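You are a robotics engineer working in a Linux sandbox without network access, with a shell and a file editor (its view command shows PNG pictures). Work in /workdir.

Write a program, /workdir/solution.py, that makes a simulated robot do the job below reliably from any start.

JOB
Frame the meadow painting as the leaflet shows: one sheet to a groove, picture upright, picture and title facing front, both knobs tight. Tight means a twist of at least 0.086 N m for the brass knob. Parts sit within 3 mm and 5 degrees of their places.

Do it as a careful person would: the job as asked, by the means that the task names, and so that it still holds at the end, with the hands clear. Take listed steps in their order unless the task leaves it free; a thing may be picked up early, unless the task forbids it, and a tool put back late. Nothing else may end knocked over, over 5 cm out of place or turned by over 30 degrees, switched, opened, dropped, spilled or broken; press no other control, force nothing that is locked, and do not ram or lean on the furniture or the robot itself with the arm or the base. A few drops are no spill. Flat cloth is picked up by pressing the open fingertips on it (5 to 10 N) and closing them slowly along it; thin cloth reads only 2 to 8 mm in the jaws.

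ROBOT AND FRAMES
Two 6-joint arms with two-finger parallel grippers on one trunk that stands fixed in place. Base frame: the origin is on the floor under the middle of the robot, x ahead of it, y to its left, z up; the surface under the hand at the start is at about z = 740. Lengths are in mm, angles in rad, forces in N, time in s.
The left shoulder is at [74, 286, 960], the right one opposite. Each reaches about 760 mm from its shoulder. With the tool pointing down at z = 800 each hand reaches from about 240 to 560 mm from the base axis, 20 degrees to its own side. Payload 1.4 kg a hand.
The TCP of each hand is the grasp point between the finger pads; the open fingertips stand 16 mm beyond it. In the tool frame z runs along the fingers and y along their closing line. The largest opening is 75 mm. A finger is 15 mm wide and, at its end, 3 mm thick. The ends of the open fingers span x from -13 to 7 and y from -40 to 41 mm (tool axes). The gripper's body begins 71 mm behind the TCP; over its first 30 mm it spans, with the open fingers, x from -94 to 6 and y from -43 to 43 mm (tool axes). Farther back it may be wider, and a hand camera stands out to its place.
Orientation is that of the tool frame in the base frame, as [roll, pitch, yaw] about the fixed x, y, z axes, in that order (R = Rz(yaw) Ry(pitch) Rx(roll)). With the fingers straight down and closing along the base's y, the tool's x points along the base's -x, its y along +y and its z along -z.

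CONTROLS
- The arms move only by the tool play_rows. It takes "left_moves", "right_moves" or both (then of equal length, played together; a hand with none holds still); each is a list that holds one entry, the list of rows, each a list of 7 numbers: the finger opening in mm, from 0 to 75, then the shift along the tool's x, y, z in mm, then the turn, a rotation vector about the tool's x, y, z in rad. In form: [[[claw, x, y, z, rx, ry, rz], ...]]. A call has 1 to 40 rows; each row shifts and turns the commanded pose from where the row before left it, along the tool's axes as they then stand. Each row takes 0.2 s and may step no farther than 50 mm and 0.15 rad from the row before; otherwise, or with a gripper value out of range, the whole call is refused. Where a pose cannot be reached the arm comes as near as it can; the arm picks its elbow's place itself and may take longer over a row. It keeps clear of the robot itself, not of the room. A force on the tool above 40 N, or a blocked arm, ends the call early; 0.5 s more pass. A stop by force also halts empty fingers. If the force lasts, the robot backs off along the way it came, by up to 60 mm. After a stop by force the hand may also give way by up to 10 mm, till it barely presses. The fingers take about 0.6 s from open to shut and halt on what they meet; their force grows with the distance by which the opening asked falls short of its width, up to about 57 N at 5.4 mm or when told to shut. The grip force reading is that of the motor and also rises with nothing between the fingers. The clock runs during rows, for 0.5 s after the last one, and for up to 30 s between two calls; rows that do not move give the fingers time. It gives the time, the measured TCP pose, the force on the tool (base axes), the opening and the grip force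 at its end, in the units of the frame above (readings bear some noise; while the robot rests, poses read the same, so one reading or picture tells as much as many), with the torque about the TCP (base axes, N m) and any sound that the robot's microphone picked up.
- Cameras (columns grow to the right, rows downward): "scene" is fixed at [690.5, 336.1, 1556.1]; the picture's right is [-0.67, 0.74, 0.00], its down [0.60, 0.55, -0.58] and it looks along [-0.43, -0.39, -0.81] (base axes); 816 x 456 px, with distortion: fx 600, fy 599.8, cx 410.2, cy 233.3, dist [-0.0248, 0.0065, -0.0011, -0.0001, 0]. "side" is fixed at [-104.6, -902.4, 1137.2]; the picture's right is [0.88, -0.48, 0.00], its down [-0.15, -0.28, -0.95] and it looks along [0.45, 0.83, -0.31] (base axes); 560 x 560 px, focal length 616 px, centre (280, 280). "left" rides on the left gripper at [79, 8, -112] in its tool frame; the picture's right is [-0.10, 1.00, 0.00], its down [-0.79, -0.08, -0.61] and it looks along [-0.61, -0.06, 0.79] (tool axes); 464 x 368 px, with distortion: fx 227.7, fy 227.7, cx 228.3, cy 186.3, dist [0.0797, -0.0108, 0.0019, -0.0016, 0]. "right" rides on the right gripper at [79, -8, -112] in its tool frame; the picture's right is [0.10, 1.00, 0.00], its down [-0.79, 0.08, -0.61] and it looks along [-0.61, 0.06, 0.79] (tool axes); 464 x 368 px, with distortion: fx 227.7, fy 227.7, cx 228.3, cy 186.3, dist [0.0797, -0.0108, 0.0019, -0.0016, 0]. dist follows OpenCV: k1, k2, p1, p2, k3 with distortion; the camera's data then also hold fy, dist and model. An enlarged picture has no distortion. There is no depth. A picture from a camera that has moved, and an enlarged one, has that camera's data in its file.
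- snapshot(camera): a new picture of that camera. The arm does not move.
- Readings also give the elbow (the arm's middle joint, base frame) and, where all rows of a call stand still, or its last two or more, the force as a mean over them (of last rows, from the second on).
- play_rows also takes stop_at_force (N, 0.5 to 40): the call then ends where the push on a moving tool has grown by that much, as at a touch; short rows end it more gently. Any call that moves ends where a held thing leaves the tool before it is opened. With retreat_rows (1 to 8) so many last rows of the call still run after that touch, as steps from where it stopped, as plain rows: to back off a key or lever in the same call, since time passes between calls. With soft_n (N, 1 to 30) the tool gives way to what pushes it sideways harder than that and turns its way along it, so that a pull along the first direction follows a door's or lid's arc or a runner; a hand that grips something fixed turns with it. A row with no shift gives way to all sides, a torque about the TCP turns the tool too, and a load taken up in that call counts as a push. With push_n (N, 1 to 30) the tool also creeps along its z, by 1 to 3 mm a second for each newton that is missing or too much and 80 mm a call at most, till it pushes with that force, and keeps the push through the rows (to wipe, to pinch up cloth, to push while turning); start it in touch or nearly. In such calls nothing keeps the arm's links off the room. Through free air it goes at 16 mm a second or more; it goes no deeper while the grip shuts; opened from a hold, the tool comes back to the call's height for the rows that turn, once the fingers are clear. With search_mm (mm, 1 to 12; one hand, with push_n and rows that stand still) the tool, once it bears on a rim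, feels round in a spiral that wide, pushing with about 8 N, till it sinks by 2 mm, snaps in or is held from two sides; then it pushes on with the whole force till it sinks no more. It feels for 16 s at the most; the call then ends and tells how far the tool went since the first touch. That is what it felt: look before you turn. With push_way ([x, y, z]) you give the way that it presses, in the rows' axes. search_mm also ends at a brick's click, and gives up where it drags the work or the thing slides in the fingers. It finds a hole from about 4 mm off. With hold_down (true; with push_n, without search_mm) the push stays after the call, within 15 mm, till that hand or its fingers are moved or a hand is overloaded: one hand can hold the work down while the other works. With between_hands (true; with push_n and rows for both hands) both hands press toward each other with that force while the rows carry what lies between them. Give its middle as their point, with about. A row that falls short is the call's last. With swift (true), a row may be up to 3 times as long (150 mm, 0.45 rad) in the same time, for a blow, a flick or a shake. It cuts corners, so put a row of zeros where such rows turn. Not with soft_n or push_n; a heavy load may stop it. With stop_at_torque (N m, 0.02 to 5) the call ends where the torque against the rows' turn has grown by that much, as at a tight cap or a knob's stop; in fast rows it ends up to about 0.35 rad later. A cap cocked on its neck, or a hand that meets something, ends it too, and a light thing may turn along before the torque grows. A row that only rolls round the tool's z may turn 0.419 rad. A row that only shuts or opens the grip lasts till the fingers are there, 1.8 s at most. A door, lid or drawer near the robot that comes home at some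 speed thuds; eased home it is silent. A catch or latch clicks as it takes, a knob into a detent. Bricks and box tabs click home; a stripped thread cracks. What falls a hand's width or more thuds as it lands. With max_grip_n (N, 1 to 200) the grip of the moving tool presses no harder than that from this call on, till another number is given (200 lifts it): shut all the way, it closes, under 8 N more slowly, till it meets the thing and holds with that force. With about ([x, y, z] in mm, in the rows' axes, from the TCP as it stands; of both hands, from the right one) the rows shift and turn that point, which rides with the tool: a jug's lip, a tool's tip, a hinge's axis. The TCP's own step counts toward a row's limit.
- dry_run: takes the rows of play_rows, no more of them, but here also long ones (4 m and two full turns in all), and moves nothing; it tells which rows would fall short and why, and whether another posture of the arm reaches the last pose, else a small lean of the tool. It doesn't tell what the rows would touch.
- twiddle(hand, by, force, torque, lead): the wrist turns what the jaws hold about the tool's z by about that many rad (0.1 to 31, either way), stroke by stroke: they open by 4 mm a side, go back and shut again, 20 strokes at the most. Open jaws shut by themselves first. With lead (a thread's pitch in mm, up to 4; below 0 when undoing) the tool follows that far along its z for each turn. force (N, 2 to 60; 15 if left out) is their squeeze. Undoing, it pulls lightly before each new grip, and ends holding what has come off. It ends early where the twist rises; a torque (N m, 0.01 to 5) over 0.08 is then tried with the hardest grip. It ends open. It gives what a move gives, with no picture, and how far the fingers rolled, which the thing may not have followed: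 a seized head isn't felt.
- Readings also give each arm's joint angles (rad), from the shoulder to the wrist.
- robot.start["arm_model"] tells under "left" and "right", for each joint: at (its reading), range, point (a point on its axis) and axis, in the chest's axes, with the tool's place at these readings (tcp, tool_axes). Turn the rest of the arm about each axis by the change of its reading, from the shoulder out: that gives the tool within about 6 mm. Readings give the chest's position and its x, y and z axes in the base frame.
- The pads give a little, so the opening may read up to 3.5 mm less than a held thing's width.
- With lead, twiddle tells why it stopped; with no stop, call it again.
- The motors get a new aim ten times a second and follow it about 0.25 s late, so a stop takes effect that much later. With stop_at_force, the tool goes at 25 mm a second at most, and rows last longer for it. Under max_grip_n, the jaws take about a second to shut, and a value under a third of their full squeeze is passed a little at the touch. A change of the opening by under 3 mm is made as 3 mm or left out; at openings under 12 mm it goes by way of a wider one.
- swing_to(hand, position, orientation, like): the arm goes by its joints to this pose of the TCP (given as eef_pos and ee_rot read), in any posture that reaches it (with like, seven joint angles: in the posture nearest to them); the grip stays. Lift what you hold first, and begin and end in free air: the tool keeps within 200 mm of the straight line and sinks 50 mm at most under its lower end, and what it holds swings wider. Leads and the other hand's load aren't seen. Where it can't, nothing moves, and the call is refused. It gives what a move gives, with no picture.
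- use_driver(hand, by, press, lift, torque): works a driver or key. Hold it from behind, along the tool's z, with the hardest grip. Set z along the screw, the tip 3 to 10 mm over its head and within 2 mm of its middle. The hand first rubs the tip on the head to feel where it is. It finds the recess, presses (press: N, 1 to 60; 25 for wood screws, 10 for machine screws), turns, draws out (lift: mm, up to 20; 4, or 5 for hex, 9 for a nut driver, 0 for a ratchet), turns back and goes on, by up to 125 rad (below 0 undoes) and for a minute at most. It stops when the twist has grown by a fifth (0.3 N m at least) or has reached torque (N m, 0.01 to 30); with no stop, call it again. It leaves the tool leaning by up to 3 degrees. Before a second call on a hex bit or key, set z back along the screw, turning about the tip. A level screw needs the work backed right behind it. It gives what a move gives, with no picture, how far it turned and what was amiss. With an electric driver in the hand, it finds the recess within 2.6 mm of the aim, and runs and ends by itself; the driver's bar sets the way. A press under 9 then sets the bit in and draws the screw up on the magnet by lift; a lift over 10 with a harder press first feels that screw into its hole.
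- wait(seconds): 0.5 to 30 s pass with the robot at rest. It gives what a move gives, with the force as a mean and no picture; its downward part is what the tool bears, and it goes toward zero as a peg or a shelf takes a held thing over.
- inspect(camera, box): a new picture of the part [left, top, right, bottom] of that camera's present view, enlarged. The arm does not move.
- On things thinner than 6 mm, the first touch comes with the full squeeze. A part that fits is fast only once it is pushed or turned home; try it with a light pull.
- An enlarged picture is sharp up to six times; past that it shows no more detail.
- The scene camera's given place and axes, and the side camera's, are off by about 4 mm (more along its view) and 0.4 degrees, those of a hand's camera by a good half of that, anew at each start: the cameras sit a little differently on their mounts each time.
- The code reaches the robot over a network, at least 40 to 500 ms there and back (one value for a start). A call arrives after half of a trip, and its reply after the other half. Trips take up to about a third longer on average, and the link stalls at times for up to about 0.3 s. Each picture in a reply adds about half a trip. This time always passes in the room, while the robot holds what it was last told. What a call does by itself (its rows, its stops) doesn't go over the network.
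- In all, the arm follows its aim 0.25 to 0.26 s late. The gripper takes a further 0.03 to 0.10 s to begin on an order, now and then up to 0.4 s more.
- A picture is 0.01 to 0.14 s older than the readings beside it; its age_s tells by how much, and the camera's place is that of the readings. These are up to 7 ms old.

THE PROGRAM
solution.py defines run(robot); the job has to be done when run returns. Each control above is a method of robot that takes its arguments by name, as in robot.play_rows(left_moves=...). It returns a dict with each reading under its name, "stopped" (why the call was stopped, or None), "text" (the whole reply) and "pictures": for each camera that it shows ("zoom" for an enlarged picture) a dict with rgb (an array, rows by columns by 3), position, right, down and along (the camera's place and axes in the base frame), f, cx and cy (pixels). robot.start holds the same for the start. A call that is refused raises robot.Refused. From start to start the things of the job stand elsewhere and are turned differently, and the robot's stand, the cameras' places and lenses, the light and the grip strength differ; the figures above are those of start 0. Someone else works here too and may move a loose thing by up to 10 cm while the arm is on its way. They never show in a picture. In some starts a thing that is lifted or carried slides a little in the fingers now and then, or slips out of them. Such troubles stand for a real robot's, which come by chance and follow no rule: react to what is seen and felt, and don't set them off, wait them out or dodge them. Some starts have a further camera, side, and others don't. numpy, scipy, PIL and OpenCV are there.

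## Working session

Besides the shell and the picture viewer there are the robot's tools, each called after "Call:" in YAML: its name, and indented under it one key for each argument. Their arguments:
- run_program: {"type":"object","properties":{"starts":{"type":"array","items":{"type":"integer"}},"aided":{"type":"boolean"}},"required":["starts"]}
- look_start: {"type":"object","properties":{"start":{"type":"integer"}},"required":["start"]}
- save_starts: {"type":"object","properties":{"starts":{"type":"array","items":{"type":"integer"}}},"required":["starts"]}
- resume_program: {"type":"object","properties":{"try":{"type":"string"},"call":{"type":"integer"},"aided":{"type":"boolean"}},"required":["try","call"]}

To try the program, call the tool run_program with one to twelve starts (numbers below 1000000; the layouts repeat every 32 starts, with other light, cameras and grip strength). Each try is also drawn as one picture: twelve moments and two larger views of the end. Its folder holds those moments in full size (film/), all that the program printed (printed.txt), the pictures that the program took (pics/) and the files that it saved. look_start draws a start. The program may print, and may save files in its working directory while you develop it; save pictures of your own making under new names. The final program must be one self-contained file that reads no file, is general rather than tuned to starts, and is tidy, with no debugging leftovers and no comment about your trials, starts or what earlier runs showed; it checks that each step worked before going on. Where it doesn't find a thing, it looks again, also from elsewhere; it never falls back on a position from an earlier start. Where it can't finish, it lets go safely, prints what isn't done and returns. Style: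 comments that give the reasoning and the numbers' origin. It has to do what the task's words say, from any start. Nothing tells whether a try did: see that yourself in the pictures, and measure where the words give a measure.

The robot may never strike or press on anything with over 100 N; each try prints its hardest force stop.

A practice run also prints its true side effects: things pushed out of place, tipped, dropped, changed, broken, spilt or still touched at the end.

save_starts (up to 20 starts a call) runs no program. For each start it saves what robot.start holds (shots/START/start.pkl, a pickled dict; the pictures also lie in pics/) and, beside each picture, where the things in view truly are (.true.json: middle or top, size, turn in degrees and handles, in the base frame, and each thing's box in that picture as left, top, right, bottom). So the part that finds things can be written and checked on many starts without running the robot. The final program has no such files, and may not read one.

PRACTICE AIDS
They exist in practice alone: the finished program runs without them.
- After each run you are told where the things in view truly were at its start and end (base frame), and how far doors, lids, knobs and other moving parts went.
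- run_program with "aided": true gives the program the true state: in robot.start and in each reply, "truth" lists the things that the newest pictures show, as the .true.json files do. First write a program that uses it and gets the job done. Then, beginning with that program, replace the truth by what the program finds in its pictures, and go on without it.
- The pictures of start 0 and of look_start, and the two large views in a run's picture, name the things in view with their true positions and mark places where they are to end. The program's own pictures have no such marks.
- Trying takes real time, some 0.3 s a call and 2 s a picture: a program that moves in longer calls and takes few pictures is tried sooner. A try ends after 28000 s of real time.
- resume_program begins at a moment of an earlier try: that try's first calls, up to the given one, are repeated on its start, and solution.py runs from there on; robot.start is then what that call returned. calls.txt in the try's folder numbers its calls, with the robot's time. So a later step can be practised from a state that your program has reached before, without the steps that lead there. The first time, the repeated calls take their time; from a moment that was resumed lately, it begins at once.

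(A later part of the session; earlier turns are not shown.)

```bash
cd /workdir; cat dev/src/h_find.py
```

```text
# ---------------------------------------------------------------------------
# Finding the things
# ---------------------------------------------------------------------------

TILE = 125.0  # half the width of a patch that is searched at a time; more than anyone moves a thing
TILES = [np.array([x, y, TABLE_Z]) for y in range(-575, 576, 230) for x in (290, 520)]  # all that the hands reach


def square(middle, reach):
    return middle + reach * np.array([(x, y, 0) for x in (-1, 0, 1) for y in (-1, 0, 1)])


def around(points, reach):
    return np.concatenate([points + corner for corner in itertools.product((-reach, reach), repeat=3)])


def footprint(name, pose):
    return cv2.convexHull(carry(pose, SHAPES[name].corners)[:, :2].astype(np.float32))


class Seeker(Worker):

    def __init__(self, robot):
        super().__init__(robot)
        self.refuted = {name: [] for name in SHAPES}  # where each thing was sought in vain
        self.searches = dict.fromkeys(SHAPES, 0)  # and how often in a row
        self.first = {}  # the tone of each fixed camera's first clear view

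    def explore(self):
        """Find the large things roughly, and by them the flaws of the arms."""
        for name, (base, pose) in STORED.items():
            self.put(name, pose, base)
        for arm in self.arms.values():
            self.park(arm)
        pictures = {camera: self.picture(camera) for camera in self.fixed}
        self.first = {camera: picture.tone.round().astype(np.uint8) for camera, picture in pictures.items()}
        self.spot(pictures, RAW_FIXED)
        # What the fixed cameras do not show well, the hands' cameras seek from high up.
        for _, x, y in itertools.product(range(3), (680, 430), (0, 280, -330)):
            hand = self.unexplored() and self.free_watch(square((x, y, 880), 200), anew=True)
            if hand:
                self.spot({hand: self.aligned(hand, RAW_HAND)}, RAW_HAND / 2)
        if self.unexplored():
            raise Trouble(f"the {self.unexplored()[0]} is nowhere to be seen")
        if not any(self.survey() for _ in range(3)):
            raise Trouble("the hands' cameras do not recognise the bench")

    def spot(self, pictures, doubt):
        """Put those large things on the bench that these pictures show nearly whole."""
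        for name in self.unexplored():
            guesses, fits = np.concatenate([self.guesses(name, middle + 60 * X, TILE) for middle in TILES]), []
            for rival in scan(pictures.values(), self.assembly(name), guesses, 14, 3):
                self.put(name, rival.astype(float))
                views = [self.view(camera, picture, self.family(name), [picture.pose, camera + " picture"])
                         for camera, picture in pictures.items()]
                fit = self.attempt(views, {name: lying(10, 3), **{view.camera[1]: doubt for view in views}}).solve()
                # A few edges of a thing that is mostly out of the picture or hidden would fit in many places.
                beads = carry(fit[name], BEADS[name])
                share = max(picture.shows(carry(inv(picture.pose), beads)).mean() for picture in pictures.values())
                fits += [fit] * bool(share > 0.7 and sum(fit.count.values()) > 55 and self.room_for(name, fit[name])
                                     and fit.support(*fit.bodies) > (0.7 if name in FAINT else 0.8))
                del self.holder[name]
            if fits:
                self.put(name, max(fits, key=lambda fit: fit.support(*fit.bodies) - 0.02 * fit.z @ fit.z)[name])

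    def aligned(self, camera, doubt):
        """A new picture whose pose is set right by the large things that are known."""
        picture = self.picture(camera)
        names = [name for base in LARGE if base in self.holder for name in self.family(base)]
        if names:
            view = self.view(camera, picture, names, [picture.pose, "picture"])
            picture.pose = rigid(picture.pose @ self.attempt([view], {"picture": doubt}).solve()["picture"])
        return picture

    def assembly(self, name):
        """A thing with all that stands on it, as one body."""
        if not self.things(name):
            return SHAPES[name]
        whole = Shape().join(SHAPES[name], np.eye(4))
        for part in self.things(name):
            whole = whole if part == "clear pane" else whole.join(SHAPES[part], self.poses[part])
        return whole

    def berths(self, name):
        """The places that are made for a part, each as holder and pose."""
        found = [("foot", SEATS[name])] + [STORED.get(name) or SLOTS[name]]
        found += [(holder, pose @ FLIP) for holder, pose in found if name not in SHEETS + KNOBS]
        return [(holder, pose) for holder, pose in found if holder in self.holder]

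    def guesses(self, name, middle, reach):
        """Poses in which a thing may lie within reach of that place, 14 mm apart for a large one and else 5 mm."""
        if name in LARGE:
            # These stand upright and face the robot, more or less.
            step, lying_poses, turns = 14, shift(z=LARGE[name] - TABLE_Z)[None], np.arange(-42, 43, 6)
        else:
            step, lying_poses, turns = 5, rests(SHAPES[name]), np.arange(0, 360, 10)
        offsets = np.arange(-reach, reach + 1, step)
        spots = np.array([(middle[0] + x, middle[1] + y, TABLE_Z) for x in offsets for y in offsets])
        for base in [base for base in ("board", "foot", "rack") if base in self.holder and name not in LARGE]:
            spots[SHAPES[base].gap(carry(inv(self.pose(base)), spots + 5 * Z)) < 0, 2] = LARGE[base]
        poses = (frame(rot(turns[:, None] * DEG * Z))[:, None] @ lying_poses).astype(np.float32)
        poses = np.tile(poses, (len(spots), 1, 1, 1, 1))
        poses[..., :3, 3] += spots[:, None, None]
        berths = [] if name in LARGE else [self.pose(holder) @ pose for holder, pose in self.berths(name)]
        near = [pose for pose in berths if np.abs(pose[:2, 3] - middle[:2]).max() < reach + 20]
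        return np.r_[poses.reshape(-1, 4, 4), np.reshape(near, (-1, 4, 4)).astype(np.float32)]

    def overview(self):
        """Clear the fixed cameras' view and set their poses right; for each, where nothing has come since the start."""
        for arm in self.arms.values():
            self.park(arm)
        views, unchanged = [], {}
        for camera in self.fixed:
            picture = self.aligned(camera, RAW_FIXED)
            self.lenses[camera].pose, unchanged[camera] = picture.pose, picture.unchanged(self.first[camera])
            views.append(self.view(camera, picture, ["slab"], [picture.pose]))
        # All places count from the arms' joints, and these sit up to 15 mm off on their slab.
        self.put("slab", np.eye(4))
        self.put("slab", Fit(self.all_poses(), {"slab": lying(8, 0.3)}, views).solve()["slab"])
        return unchanged

    def free_watch(self, points, anew=False):
        """Take the nearer free hand to where its camera shows most of the points; that hand, or None.

        With `anew`, a view that differs from the present one is preferred.
        """
        target, poses = points.mean(axis=0), self.all_poses()

        def cost(lens):
            sight, old = (unit(target - each.pose[:3, 3]) for each in (lens, self.lens(arm.hand)))
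            hidden = ~lens.shows(carry(inv(lens.pose), points) * (1.1, 1.1, 1))
            for shape, chain in self.view(arm.hand, lens, [], [lens.pose]).screens:
                to_body = inv(place(poses, chain))
                hidden |= shape.hides(carry(to_body, points), carry(to_body, lens.pose[:3, 3]))
            # Steep views show no heights, flat ones no holes.
            return 4 * hidden.mean() + 2 * abs(sight[2] + 0.7) - anew * min(2 * np.linalg.norm(sight - old), 1)

        for arm in sorted(self.arms.values(), key=lambda arm: np.linalg.norm(arm.points[0] - target)):
            if not self.things(arm.hand) and (self.watch(arm, target, cost)
                                              or self.park(self.other(arm)) and self.watch(arm, target, cost)):
                return arm.hand
        return None

    def suspects(self, name, middle, by_hand, masks):
        """Likeness and pose of the best matches in one patch, as the fixed cameras show it or a hand's camera."""
        shape, patch = self.assembly(name), square(middle, TILE)
        cameras = [self.free_watch(patch)] if by_hand else self.fixed
        pictures = []
        for camera in cameras:
            if camera and self.lens(camera).shows(carry(inv(self.lens(camera).pose), patch)).any():
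                pictures.append(self.picture(camera, square(middle, TILE + shape.bound.radii)))
                self.explain(pictures[-1])
                if camera in masks:
                    pictures[-1].pass_over(masks[camera], self.lenses[camera])
                # Colour rules out the floor and the table's edge, but also a part that lies on the foot.
                if name not in (*LARGE, *SHEETS) and self.searches[name] % 2 == 0:
                    pictures[-1].explained |= pictures[-1].plain(middle)
        if not pictures:
            return []
        found = scan(pictures, shape, self.guesses(name, middle, TILE), 14 if name in LARGE else 5, 6)
        # Among the many edges of the floor or a hand anything fits somehow, but no better than it does beside.
        beside = frame(np.tile(np.eye(3), (9, 1, 1)), square(np.zeros(3), 22))
        values = [np.mean([likeness(each, shape, beside @ pose, 1) for each in pictures], axis=0) for pose in found]
        return [(value[4] - np.median(value), pose) for value, pose in zip(values, found) if self.room_for(name, pose)]

    def explain(self, picture):
        """Strike out the edges of the things that are not sought, and all that is printed on them."""
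        names = [name for name in self.known() if not self.lost & set(self.chain(name))]
        view = View(picture, [picture.pose], {name: (SHAPES[name], self.chain(name)) for name in names})
        if names:
            view.trace(self.poses, 2)
            picture.explained[tuple(picture.pixels(view.seen).round().astype(int).T[::-1])] = 1
        for name in {*SHEETS, "leaflet"} & {*names}:
            corners = carry(inv(picture.pose) @ self.pose(name), SHAPES[name].corners)
            if corners[:, 2].min() > 30:
                cv2.fillConvexPoly(picture.explained, cv2.convexHull(picture.pixels(corners).astype(np.int32)), 1)
        picture.explained = cv2.dilate(picture.explained, np.ones((5, 5)))

    def room_for(self, name, pose):
        """Whether a thing at that pose would be outside of all others, but for its tenon and its very surface."""
        if name in LARGE:
            others = [footprint(base, self.pose(base)) for base in LARGE if base != name and base in self.holder]
            # Two of these may seem to overlap by 10 mm along a whole side.
            return all(cv2.intersectConvexConvex(footprint(name, pose), other)[0] < 2000 for other in others)
        beads = BEADS[name][BEADS[name][:, 2] >= 0]
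        core = carry(pose, 0.7 * beads + 0.3 * beads.mean(axis=0))
        return np.mean(self.gaps(name, core) < -0.5) < 0.2

    def identify(self, name, pose, views):
        """The best fit of a thing about that pose to these views."""
        def fitted(rival):
            self.put(name, rival.astype(float))
            return self.attempt(views, {name: lying(4, 2) if name in LARGE else spread(3, 5)}).solve(name)

        def best(fits):
            return max(fits, key=lambda fit: (self.room_for(name, fit[name]), fit.evidence()))

        shape, pictures = self.assembly(name), [view.picture for view in views]
        if name in LARGE:
            return best(map(fitted, [pose, *scan(pictures, shape, self.guesses(name, pose[:3, 3], 20), 14, 3)]))
        rivals = [pose, *scan(pictures, shape, self.guesses(name, carry(pose, shape.centroid), 20), 4)]
        if name in KNOBS:
            # A knob is round: it never lies aslant, and any turn about its axis will do. Its y is to point up.
            return best(fitted(rival @ turn(Z, np.arctan2(-rival[2, 0], rival[2, 1]) / DEG)) for rival in rivals)
        fit = best(map(fitted, rivals + scan(pictures, shape, tumbles(shape, pose), 6, tumbled=True)))
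        # Which way round a part lies shows only in its small edges, so its half turns are tried in full.
        flips = [shift(*shape.centroid) @ turn(axis, 180) @ shift(*-shape.centroid) for axis in (X, Y, Z)]
        return best([fit] + [fitted(fit[name] @ flip) for flip in flips if name not in SHEETS])

    def confirm(self, name, pose, again=True):
        """Look closely at a suspect from two sides. If it is there, it gets the pose that fits best."""
        shape, views = self.assembly(name), []
        focus = carry(pose, shape.corners)
        self.put(name, pose.astype(float))
        for anew in (False, True):
            hand = self.free_watch(focus[::len(focus) // 24 + 1], anew)
            if hand is None:
                return False
            picture = self.picture(hand, around(focus, 25))
            views.append(self.view(hand, picture, self.family(name), [picture.pose, f"picture {len(views)}"]))
        fit = self.identify(name, pose, views)
        seen, moved = fit.sees(*fit.bodies), carry(fit[name], shape.centroid) - carry(pose, shape.centroid)
        if again and seen and np.linalg.norm(moved) > 20:
            return self.confirm(name, fit[name], again=False)  # some of it may be out of these pictures
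        # A long part fits along the table's edge but for its ends, so edges in all directions have to be found.
        there = seen and self.room_for(name, fit[name]) and (name in FAINT or fit.least_support(name) > 0.52)
        self.put(name, fit[name] if there else pose)
        if there:
            self.lost.remove(name)
            self.berth(name)
        return there

    def berth(self, name):
        """Count a part to the thing in whose slot or on whose spot it is. In the frame it may be wedged aslant."""
        for holder, berth in [] if name in LARGE else self.berths(name):
            far, angle = apart(self.pose(holder) @ berth, self.pose(name))
            leeway = 3 if holder == "foot" and name in PRESSES else 1
            if far < 6 * leeway and (angle < 7 * leeway or name in KNOBS):
                self.put(name, inv(self.pose(holder)) @ self.pose(name), holder)

    def slide(self, name):
        """The doubt about a held part: flat pads let it slide along them and turn about their closing line."""
        hold = inv(self.poses[name])
        turns, zero = hold[:3, :3], np.zeros((3, 3))
        adjoint = np.block([[turns, np.cross(np.eye(3), hold[:3, 3]) @ turns], [zero, turns]])
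        return adjoint @ spread((1.5, 0.4, 1.5), (0.3, 1.3, 0.4))

    def locate_held(self, name):
        """Find a part anew that has slid or turned far in the fingers."""
        hand, held, corners = self.holder[name], self.poses[name], carry(self.pose(name), SHAPES[name].corners)
        cameras = [hand, *self.fixed, self.free_watch(corners[::len(corners) // 24 + 1], anew=True)]
        views = [self.view(camera, self.picture(camera, around(corners, 60)), [name]) for camera in cameras if camera]
        # These are all the holds in which the pads, about 9 mm beyond the TCP, are still on the same faces.
        moves = np.random.default_rng(0).uniform(-1, 1, (200000, 6)) * (150, 0, 150, 0, 60 * DEG, 0)
        holds = twist(moves) @ held
        holds = holds[SHAPES[name].gap(carry(inv(holds), [9 * Z]))[:, 0] < 8]
        tool, pictures, fits = self.arms[hand].pose(), [view.picture for view in views], []
        for rival in [tool @ held, *scan(pictures, SHAPES[name], tool @ holds, 5, 6, tumbled=True)]:
            self.poses[name] = twist(untwist(inv(tool) @ rival @ inv(held)) * (1, 0, 1, 0, 1, 0)) @ held
            fits.append(self.attempt(views, {name: 4 * self.slide(name), hand: HAND_DOUBT}).solve(name))
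        self.poses[name] = held
        self.believe(max(fits, key=Fit.evidence))
        self.lost.remove(name)

    def locate(self, name):
        """Make sure of a thing's pose, and seek it if it is not where it was."""
        self.lost.add(name)
        if self.holder.get(name) in HANDS:
            return self.locate_held(name)
        last = self.pose(name) if name in self.holder else None
        if last is not None and self.confirm(name, last) or self.search(name, last):
            self.searches[name] = 0
            return
        self.searches[name] += 1
        self.holder.pop(name, None)
        if last is not None:
            self.put(name, last)
        raise Trouble(f"the {name} is nowhere to be seen")

    def search(self, name, last):
        """Seek a thing with the fixed cameras and then with the hands' own, each time first near its last pose."""
        nearby = [] if last is None else [np.array([*last[:2, 3], TABLE_Z])]
        for by_hand, middles in itertools.product((False, True), (nearby, TILES)):
            unchanged = self.overview() if middles and not by_hand else {}
            # A part that has left its place is first sought only where something new has turned up.
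            masks = unchanged if nearby and name not in LARGE and self.searches[name] % 4 < 2 else {}
            found = [(value, pose, carry(pose, SHAPES[name].centroid))
                     for middle in middles for value, pose in self.suspects(name, middle, by_hand, masks)]
            for _ in range(4):
                if found:
                    # A place that was looked at in vain gives way to others, but it may be tried again later.
                    _, pose, spot = max(found, key=lambda suspect: suspect[0] - 0.05 * sum(
                        np.linalg.norm(suspect[2] - old) < 30 for old in self.refuted[name]))
                    if self.confirm(name, pose):
                        return True
                    self.refuted[name].append(spot)
                    found = [suspect for suspect in found if np.linalg.norm(suspect[2] - spot) > 30]
        return False
```

```bash
cd /workdir; cat dev/src/g_worker.py
```

```text
# ---------------------------------------------------------------------------
# Moving and looking
# ---------------------------------------------------------------------------

RAW_HAND, RAW_FIXED = spread(9, 3), spread(8, 0.5)  # the cameras' errors at the start, the arms' own offset included
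HAND_DOUBT = spread(1.1, 0.2)  # twice what the fitted flaws typically leave of a hand's error
FIXED_DOUBT = spread((2, 2, 3), 0.1)  # and what is left of a fixed camera's, once it is set right
DOWN = turn(Y, 180)
PARKED = {"left": shift(235, 400, 1015) @ DOWN, "right": shift(235, -430, 1015) @ DOWN}


def lying(mm, degrees):
    """The doubt about a thing that stands on the table."""
    return spread((mm, mm, 0), (0, 0, degrees))


class Worker(Bench):
    """The bench together with the robot that works on it."""

    def __init__(self, robot):
        super().__init__(robot.start)
        self.robot, self.reply = robot, robot.start
        self.lenses = {camera: Lens(data) for camera, data in robot.start["pictures"].items()}
        self.fixed = [camera for camera in self.lenses if camera not in HANDS]
        self.grasp = {}  # with which each part was last taken
        self.failures = 0  # of the present step

    def note(self, reply):
        self.reply = reply
        for hand, arm in self.arms.items():
            arm.joints, arm.opening = arm.inverse(arm.reading(reply))[0], round(reply[hand + "_gripper_width"])

    def play(self, arm, aims, **limits):
        """Command these poses, a row each."""
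        for first in range(0, len(aims), 40):
            rows, reached = [], arm.aim
            for aim in aims[first:first + 40]:
                # The robot rounds a row to 0.1 mm and 0.01 degrees; counting on from that keeps it from adding up.
                step = untwist(inv(reached) @ aim)
                rows.append([float(arm.claw), *step[:3].round(1).tolist(), *((step[3:] / DEG).round(2) * DEG).tolist()])
                reached = reached @ twist(np.array(rows[-1][1:]))
            self.note(self.robot.play_rows(**{arm.hand + "_moves": [rows]}, **limits))
            arm.aim = reached
            stopped = self.reply["stopped"] or apart(arm.aim, arm.reading(self.reply))[0] > 30 and "it fell short"
            if stopped:
                arm.aim, arm.goal, arm.trim = arm.reading(self.reply), arm.joints, np.zeros(3)
            for each in self.arms.values():
                for name in self.things(each.hand):
                    if each.claw == 0 and not self.grips(each, self.grasp[name]):
                        self.put(name, shift(*self.pose(name)[:2, 3], TABLE_Z) @ rests(SHAPES[name])[0])
                        self.lost.add(name)
                        raise Trouble(f"the {name} slipped out of the {each.hand} hand")
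            if stopped:
                raise Trouble(f"the {arm.hand} hand was stopped: {stopped}")

    def grips(self, arm, grasp):
        """Whether the opening suits this grasp. The pads give by up to 3.5 mm, on a sheet by 1 mm."""
        return max(grasp.widths[0] - 4.5, 0.5) < self.reply[arm.hand + "_gripper_width"] < grasp.widths[0] + 2.5

    def follow(self, arm, postures, stride=32.0, rest=2):
        """Go through the postures in rows of `stride` mm at most, and of 0.13 rad, which is near the limit.

        The arm creeps on by up to a millimetre after a move, so the readings only hold after some rows of rest.
        """
        way = [arm.inverse(arm.aim)[0]]
        for posture in postures:
            fine = arm.forward(np.linspace(way[-1], posture, 9))
            steps = untwist(inv(fine[:-1]) @ fine[1:]) * 8
            rows = max(np.linalg.norm(steps[:, :3], axis=1).max() / stride,
                       np.linalg.norm(steps[:, 3:], axis=1).max() / min(0.13, stride / 100))
            way += list(np.linspace(way[-1], posture, int(rows) + 2)[1:])
        self.play(arm, arm.forward(np.array(way[1:] + way[-1:] * rest)))

    def glide(self, arm, *poses, stride=10.0, strain=0.0, rest=2):
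        """Take the tool along straight lines through these true poses, with the joints commanded on by the strain."""
        way = [arm.pose(arm.goal)]
        for pose in poses:
            far, angle = apart(way[-1], pose)
            count = int(max(far / stride, angle / 7.2)) + 1
            way += [blend(way[-1], pose, (k + 1) / count) for k in range(count)]
        postures = arm.solve(shift(*arm.trim) @ np.array(way[1:]))
        if arm.room(postures).min() < -0.02:
            raise Trouble(f"the {arm.hand} hand cannot reach there")
        arm.goal = arm.solve(poses[-1])[0]
        self.follow(arm, postures + strain, 1.5 * stride, rest)
        for pose in poses:
            loop = [k for k, old in enumerate(arm.trail) if max(apart(old, pose)) < 2]
            arm.trail = arm.trail[:loop[0] + 1] if loop else arm.trail + [pose]

    def retreat(self, arm):
        """Back out by the way that the hand came in."""
        if arm.claw == 0 and arm.opening > 0 and not self.things(arm.hand):
            self.set_claw(arm, min(arm.opening + 8, 75))
        trail, arm.trail, arm.ahead, arm.goal, arm.trim = arm.trail[::-1], [], [], arm.joints, np.zeros(3)
        self.glide(arm, arm.pose(), *trail, stride=5)

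    def settle(self, arm, pose, tolerance, point=(0, 0, 0), run_up=(), rounds=5):
        """Glide to the pose and trim the command till the readings put that point of the tool where it belongs.

        Friction holds the joints back by up to 2 mm against the way they go, so a run-up in the direction of the
        move that follows makes the trim hold good for that move.
        """
        miss = np.zeros(3)
        for _ in range(rounds):
            # The joints stick and slip by about a millimetre, so the whole miss would overshoot.
            arm.trim = np.clip(arm.trim + 0.7 * miss, -10, 10)
            self.glide(arm, *run_up, pose, stride=4)
            miss = carry(pose, point) - carry(arm.pose(), point)
            if np.linalg.norm(miss * (1, 1, 0.5)) < tolerance:  # height matters least
                return
            if np.linalg.norm(miss + arm.trim) > 13:
                raise Trouble(f"something is in the way of the {arm.hand} hand")

    def relax(self, arm):
        """Command the hand to where it is, so that it no longer presses."""
        arm.trim = np.zeros(3)
        self.glide(arm, arm.pose(), stride=4)

    def go(self, arm, posture):
        """Go to a posture round all things, if there is a way."""
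        route = self.path(arm, posture)
        if route is not None:
            arm.slack, arm.trim, arm.goal, arm.trail, arm.ahead = np.eye(4), np.zeros(3), posture, [], []
            # The arm trails its command and would cut corners, so it rests for a row at each.
            self.follow(arm, np.repeat(route[1:], 2, axis=0))
            arm.trail = [arm.pose(posture)]
        return route is not None

    def park(self, arm):
        home = arm.inverse(PARKED[arm.hand])[0]
        return np.abs(home - arm.joints).max() < 0.05 or self.go(arm, home)

    def travel(self, arm, posture):
        """Go to a posture. The other hand is sent home if it is in the way."""
        if not (self.go(arm, posture) or (self.park(self.other(arm)) and self.go(arm, posture))):
            raise Trouble(f"no free way for the {arm.hand} hand")

    def make_way(self, arm, tools):
        """Send the other hand home if it is near any of these poses of the tool."""
        other = self.other(arm)
        postures = arm.solve(np.array(tools))
        if arm.room(postures).min() < 0:
            raise Trouble(f"the {arm.hand} hand cannot reach there")
        middles, radii = self.company(arm, postures)
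        if (between(middles, *self.company(other)) - radii).min() < 25:
            self.park(other)

    def set_claw(self, arm, opening, **limits):
        arm.claw = opening
        self.play(arm, [arm.aim, arm.aim], **limits)

    # Looking -----------------------------------------------------------------

    def lens(self, camera):
        arm = self.arms.get(camera)
        return self.lenses[camera].at(arm.pose() @ arm.camera()) if arm else self.lenses[camera]

    def picture(self, camera, focus=None):
        """A new picture with its true pose, enlarged on the points of the focus if they fill little of it."""
        lens = self.lens(camera)
        pixels = np.array([(0, 0), lens.size]) if focus is None else lens.pixels(carry(inv(lens.pose), focus))
        low, high = np.clip(pixels.min(axis=0) - 8, 0, lens.size), np.clip(pixels.max(axis=0) + 8, 0, lens.size)
        # Past four times, the edges are wider than the fit's reach.
        half = lens.size * np.clip(((high - low) / lens.size).max(), 0.25, 1) / 2
        middle = np.clip((low + high) / 2, half, lens.size - half)
        if half[0] < 0.42 * lens.size[0]:
            box = [int(edge) for edge in (*(middle - half), *(middle + half))]
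            picture = Picture(self.robot.inspect(camera=camera, box=box)["pictures"]["zoom"])
        else:
            picture = Picture(self.robot.snapshot(camera=camera)["pictures"][camera])
        picture.pose = lens.pose
        return picture

    def links(self, name):
        """The chain of a thing or a hand for a view. An arm may slip between views, so each keeps its present pose."""
        chain = self.chain(name)
        return [self.arms[chain[0]].pose(), *chain] if chain[0] in HANDS else chain

    def view(self, camera, lens, names, eye=None):
        """The view of these things through a lens. Unless its chain is given, a hand's camera rides on the hand."""
        eye = eye or ([*self.links(camera), self.arms[camera].camera()] if camera in HANDS else [lens.pose, camera])
        held = [name for hand in HANDS for name in self.things(hand)]
        screens = [(SHAPES[name], self.links(name)) for name in self.known() + held if name not in names]
        for hand, arm in self.arms.items():
            if hand == camera:
                screens.append((hand_shape(arm.opening), eye + [inv(arm.camera())]))
            else:
                middles, radii = arm.balls(arm.joints[None], hand_balls(arm.opening)[-6:])
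                screens.append((Balls(middles[0], radii), []))
                screens.append((hand_shape(arm.opening), self.links(hand) if self.things(hand) else [arm.pose()]))
        return View(lens, eye, {name: (SHAPES[name], self.links(name)) for name in names}, screens)

    def all_poses(self):
        """The poses that the chains name; for a hand, that is its error."""
        return {**self.poses, **dict.fromkeys(HANDS, np.eye(4))}

    def attempt(self, views, doubts):
        """A fit that is yet to be solved, in which the views' cameras are in doubt as well."""
        eyes = {link: FIXED_DOUBT if link in self.fixed else HAND_DOUBT
                for view in views for link in view.camera if isinstance(link, str)}
        return Fit({**dict.fromkeys(eyes, np.eye(4)), **self.all_poses()}, {**eyes, **doubts}, views)

    def match(self, views, doubts):
        """Fit the views' bodies, of which the first is the one that matters most."""
        name, *around = views[0].bodies
        fit = self.attempt(views, doubts).solve(name)
        if fit.support(name) > 0.72 and not fit.misses(*around):
            return fit
        # Things slip and get pushed, so they are also sought farther off; that needs clearly better evidence.
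        wider = Fit(fit.prior, {thing: (5 if thing == name else 3.5) * root for thing, root in fit.free.items()}, views)
        return wider if wider.solve(name).score() > fit.score() + 8 else fit

    def believe(self, fit):
        """Take over the fitted poses, unless the first body, or the others as a whole, are not there."""
        first, *others = fit.bodies
        # A wooden part that has turned still shows half of its edges; so does one in bad light.
        amiss = fit.misses(first, share=0.45 if self.failures % 2 or first in FAINT else 0.62)
        # One that has slid along itself shows all but its ends.
        missing = [first] * bool(amiss or first not in FAINT and fit.least_support(first, credit=4) < 0.33)
        missing += others[:fit.misses(*others)]
        if missing:
            self.lost.update(missing)
            raise Trouble(f"the {missing[-1]} is not where it should be")
        for name in fit.free:
            if name in HANDS:
                arm = self.arms[name]
                arm.slack = rigid(arm.pose() @ fit[name] @ inv(arm.pose()) @ arm.slack)
            elif name in self.poses:
                self.poses[name] = fit[name]

    def look(self, cameras, doubts, focus=None, beside=()):
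        """Correct the doubted things' poses by those cameras that show the first of them, or else by the fixed ones."""
        names = [name for name in dict.fromkeys([*doubts, *beside]) if name in SHAPES]

        def shows(camera):
            view = self.view(camera, self.lens(camera), names[:1], [self.lens(camera).pose])
            view.trace(self.all_poses(), 2)
            return len(view.seen) >= 15

        cameras = list(filter(shows, cameras)) or list(filter(shows, self.fixed))
        views = [self.view(camera, self.picture(camera, focus), names) for camera in cameras]
        if views:
            self.believe(self.match(views, doubts))

    def watch(self, arm, target, cost, limit=np.inf):
        """Take the arm's camera to look at the target from where the cost, a function of its lens, is low."""
        joints, cameras = self.lookouts(arm, target, (170, 400))
        efforts = np.linalg.norm((joints - arm.joints) * LEVERS, axis=1) / 4000
        efforts += np.linalg.norm(target - cameras[:, :3, 3], axis=1) / 400
        pick = np.argsort(efforts + self.random.random(len(efforts)))[:90]
        costs = {k: cost(self.lenses[arm.hand].at(cameras[k])) for k in pick}
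        best = sorted((k for k in pick if costs[k] < limit), key=lambda k: costs[k] + efforts[k])
        return any(self.go(arm, joints[k]) for k in best[:5])

    # Finding the arms' flaws -------------------------------------------------

    def survey(self, views=9):
        """Look at the three large things from postures that differ as much as they can, and fit the flaws to that."""
        bases, sightings = ("foot", "board", "rack"), []
        for arm in self.arms.values():
            self.park(self.other(arm))
            choice = np.concatenate([self.lookouts(arm, self.pose(base)[:3, 3], (210, 380))[0] for base in bases])
            been = [arm.joints]
            while len(been) <= views and len(choice):
                novelty = cdist(choice, been).min(axis=1)
                # The first looks stay close to home, while little is known.
                pick = novelty.argmin() if len(been) == 1 else np.argsort(-novelty)[len(choice) // (4 * len(been))]
                posture, choice = choice[pick], np.delete(choice, pick, axis=0)
                if not self.go(arm, posture):
                    continue
                been.append(posture)
                sightings += self.sight(arm, bases, RAW_HAND / (1 if sum(s[0] is arm for s in sightings) < 6 else 3))
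                self.fit_flaws(bases, sightings)
        return all(sum(s[0] is arm for s in sightings) >= 6 for arm in self.arms.values())

    def family(self, base):
        """A thing and the parts on it that show firm edges; the sheets lean in their slots."""
        return [base] + [name for name in self.things(base) if name not in SHEETS]

    def sight(self, arm, bases, doubt):
        """For each large thing in a new picture: arm, joints, its name, the camera's pose from it, and a weight."""
        picture, sightings = self.picture(arm.hand), []
        view = self.view(arm.hand, picture, [name for base in bases for name in self.family(base)])
        whole = Fit(self.all_poses(), {arm.hand: doubt, **dict.fromkeys(bases, lying(2, 0.7))}, [view]).solve()
        for base in bases:
            views = [self.view(arm.hand, picture, self.family(base))]
            fit = Fit(whole.poses(), {arm.hand: spread(5, 1.5)}, views).refine(views, self.family(base))
            if sum(fit.count.values()) > 45 and fit.support(base) > 0.4:
                covariance = fit.root(arm.hand) @ fit.root(arm.hand).T + spread(0.3, 0.07) ** 2
                sightings.append((arm, arm.joints, base, inv(fit[base]) @ arm.pose() @ fit[arm.hand] @ arm.camera(),
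                                  np.linalg.inv(np.linalg.cholesky(covariance))))
        return sightings

    def fit_flaws(self, bases, sightings):
        """Least squares on both arms' flaws and the places of the large things."""
        if not sightings:
            return
        size, loose = FLAWS.size, lying(8, 3)[:, [0, 1, 5]]

        def unpack(z):
            flaws, moves = FLAWS + FLAW_SPREAD * z[:2 * size].reshape(2, *FLAWS.shape), z[2 * size:].reshape(-1, 3)
            poses = {base: self.poses[base] @ twist(loose @ move) for base, move in zip(bases, moves)}
            return dict(zip(HANDS, flaws)), poses

        def misses(z):
            (flaws, poses), found = unpack(z), [z]
            for hand, arm in self.arms.items():
                mine = [s[1:] for s in sightings if s[0] is arm]
                if mine:
                    joints, names, cameras, weights = zip(*mine)
                    eye, tools = arm.eye @ twist(flaws[hand][4]), arm.model(np.array(joints), flaws[hand])
                    seen = np.array([poses[name] for name in names]) @ np.array(cameras) @ inv(eye)
                    miss = np.einsum("nij,nj->ni", weights, untwist(inv(seen) @ tools))
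                    # A wrong sighting, or one of a thing that was moved, loses its say.
                    found.append((miss / (1 + (miss ** 2).sum(axis=1, keepdims=True) / 15) ** 0.35).ravel())
            return np.concatenate(found)

        known = [(arm.flaws - FLAWS) / np.where(FLAW_SPREAD > 0, FLAW_SPREAD, 1) for arm in self.arms.values()]
        flaws, poses = unpack(least_squares(misses, np.r_[np.ravel(known), np.zeros(3 * len(bases))], max_nfev=12).x)
        self.poses.update(poses)
        for hand, arm in self.arms.items():
            arm.flaws = flaws[hand]
```

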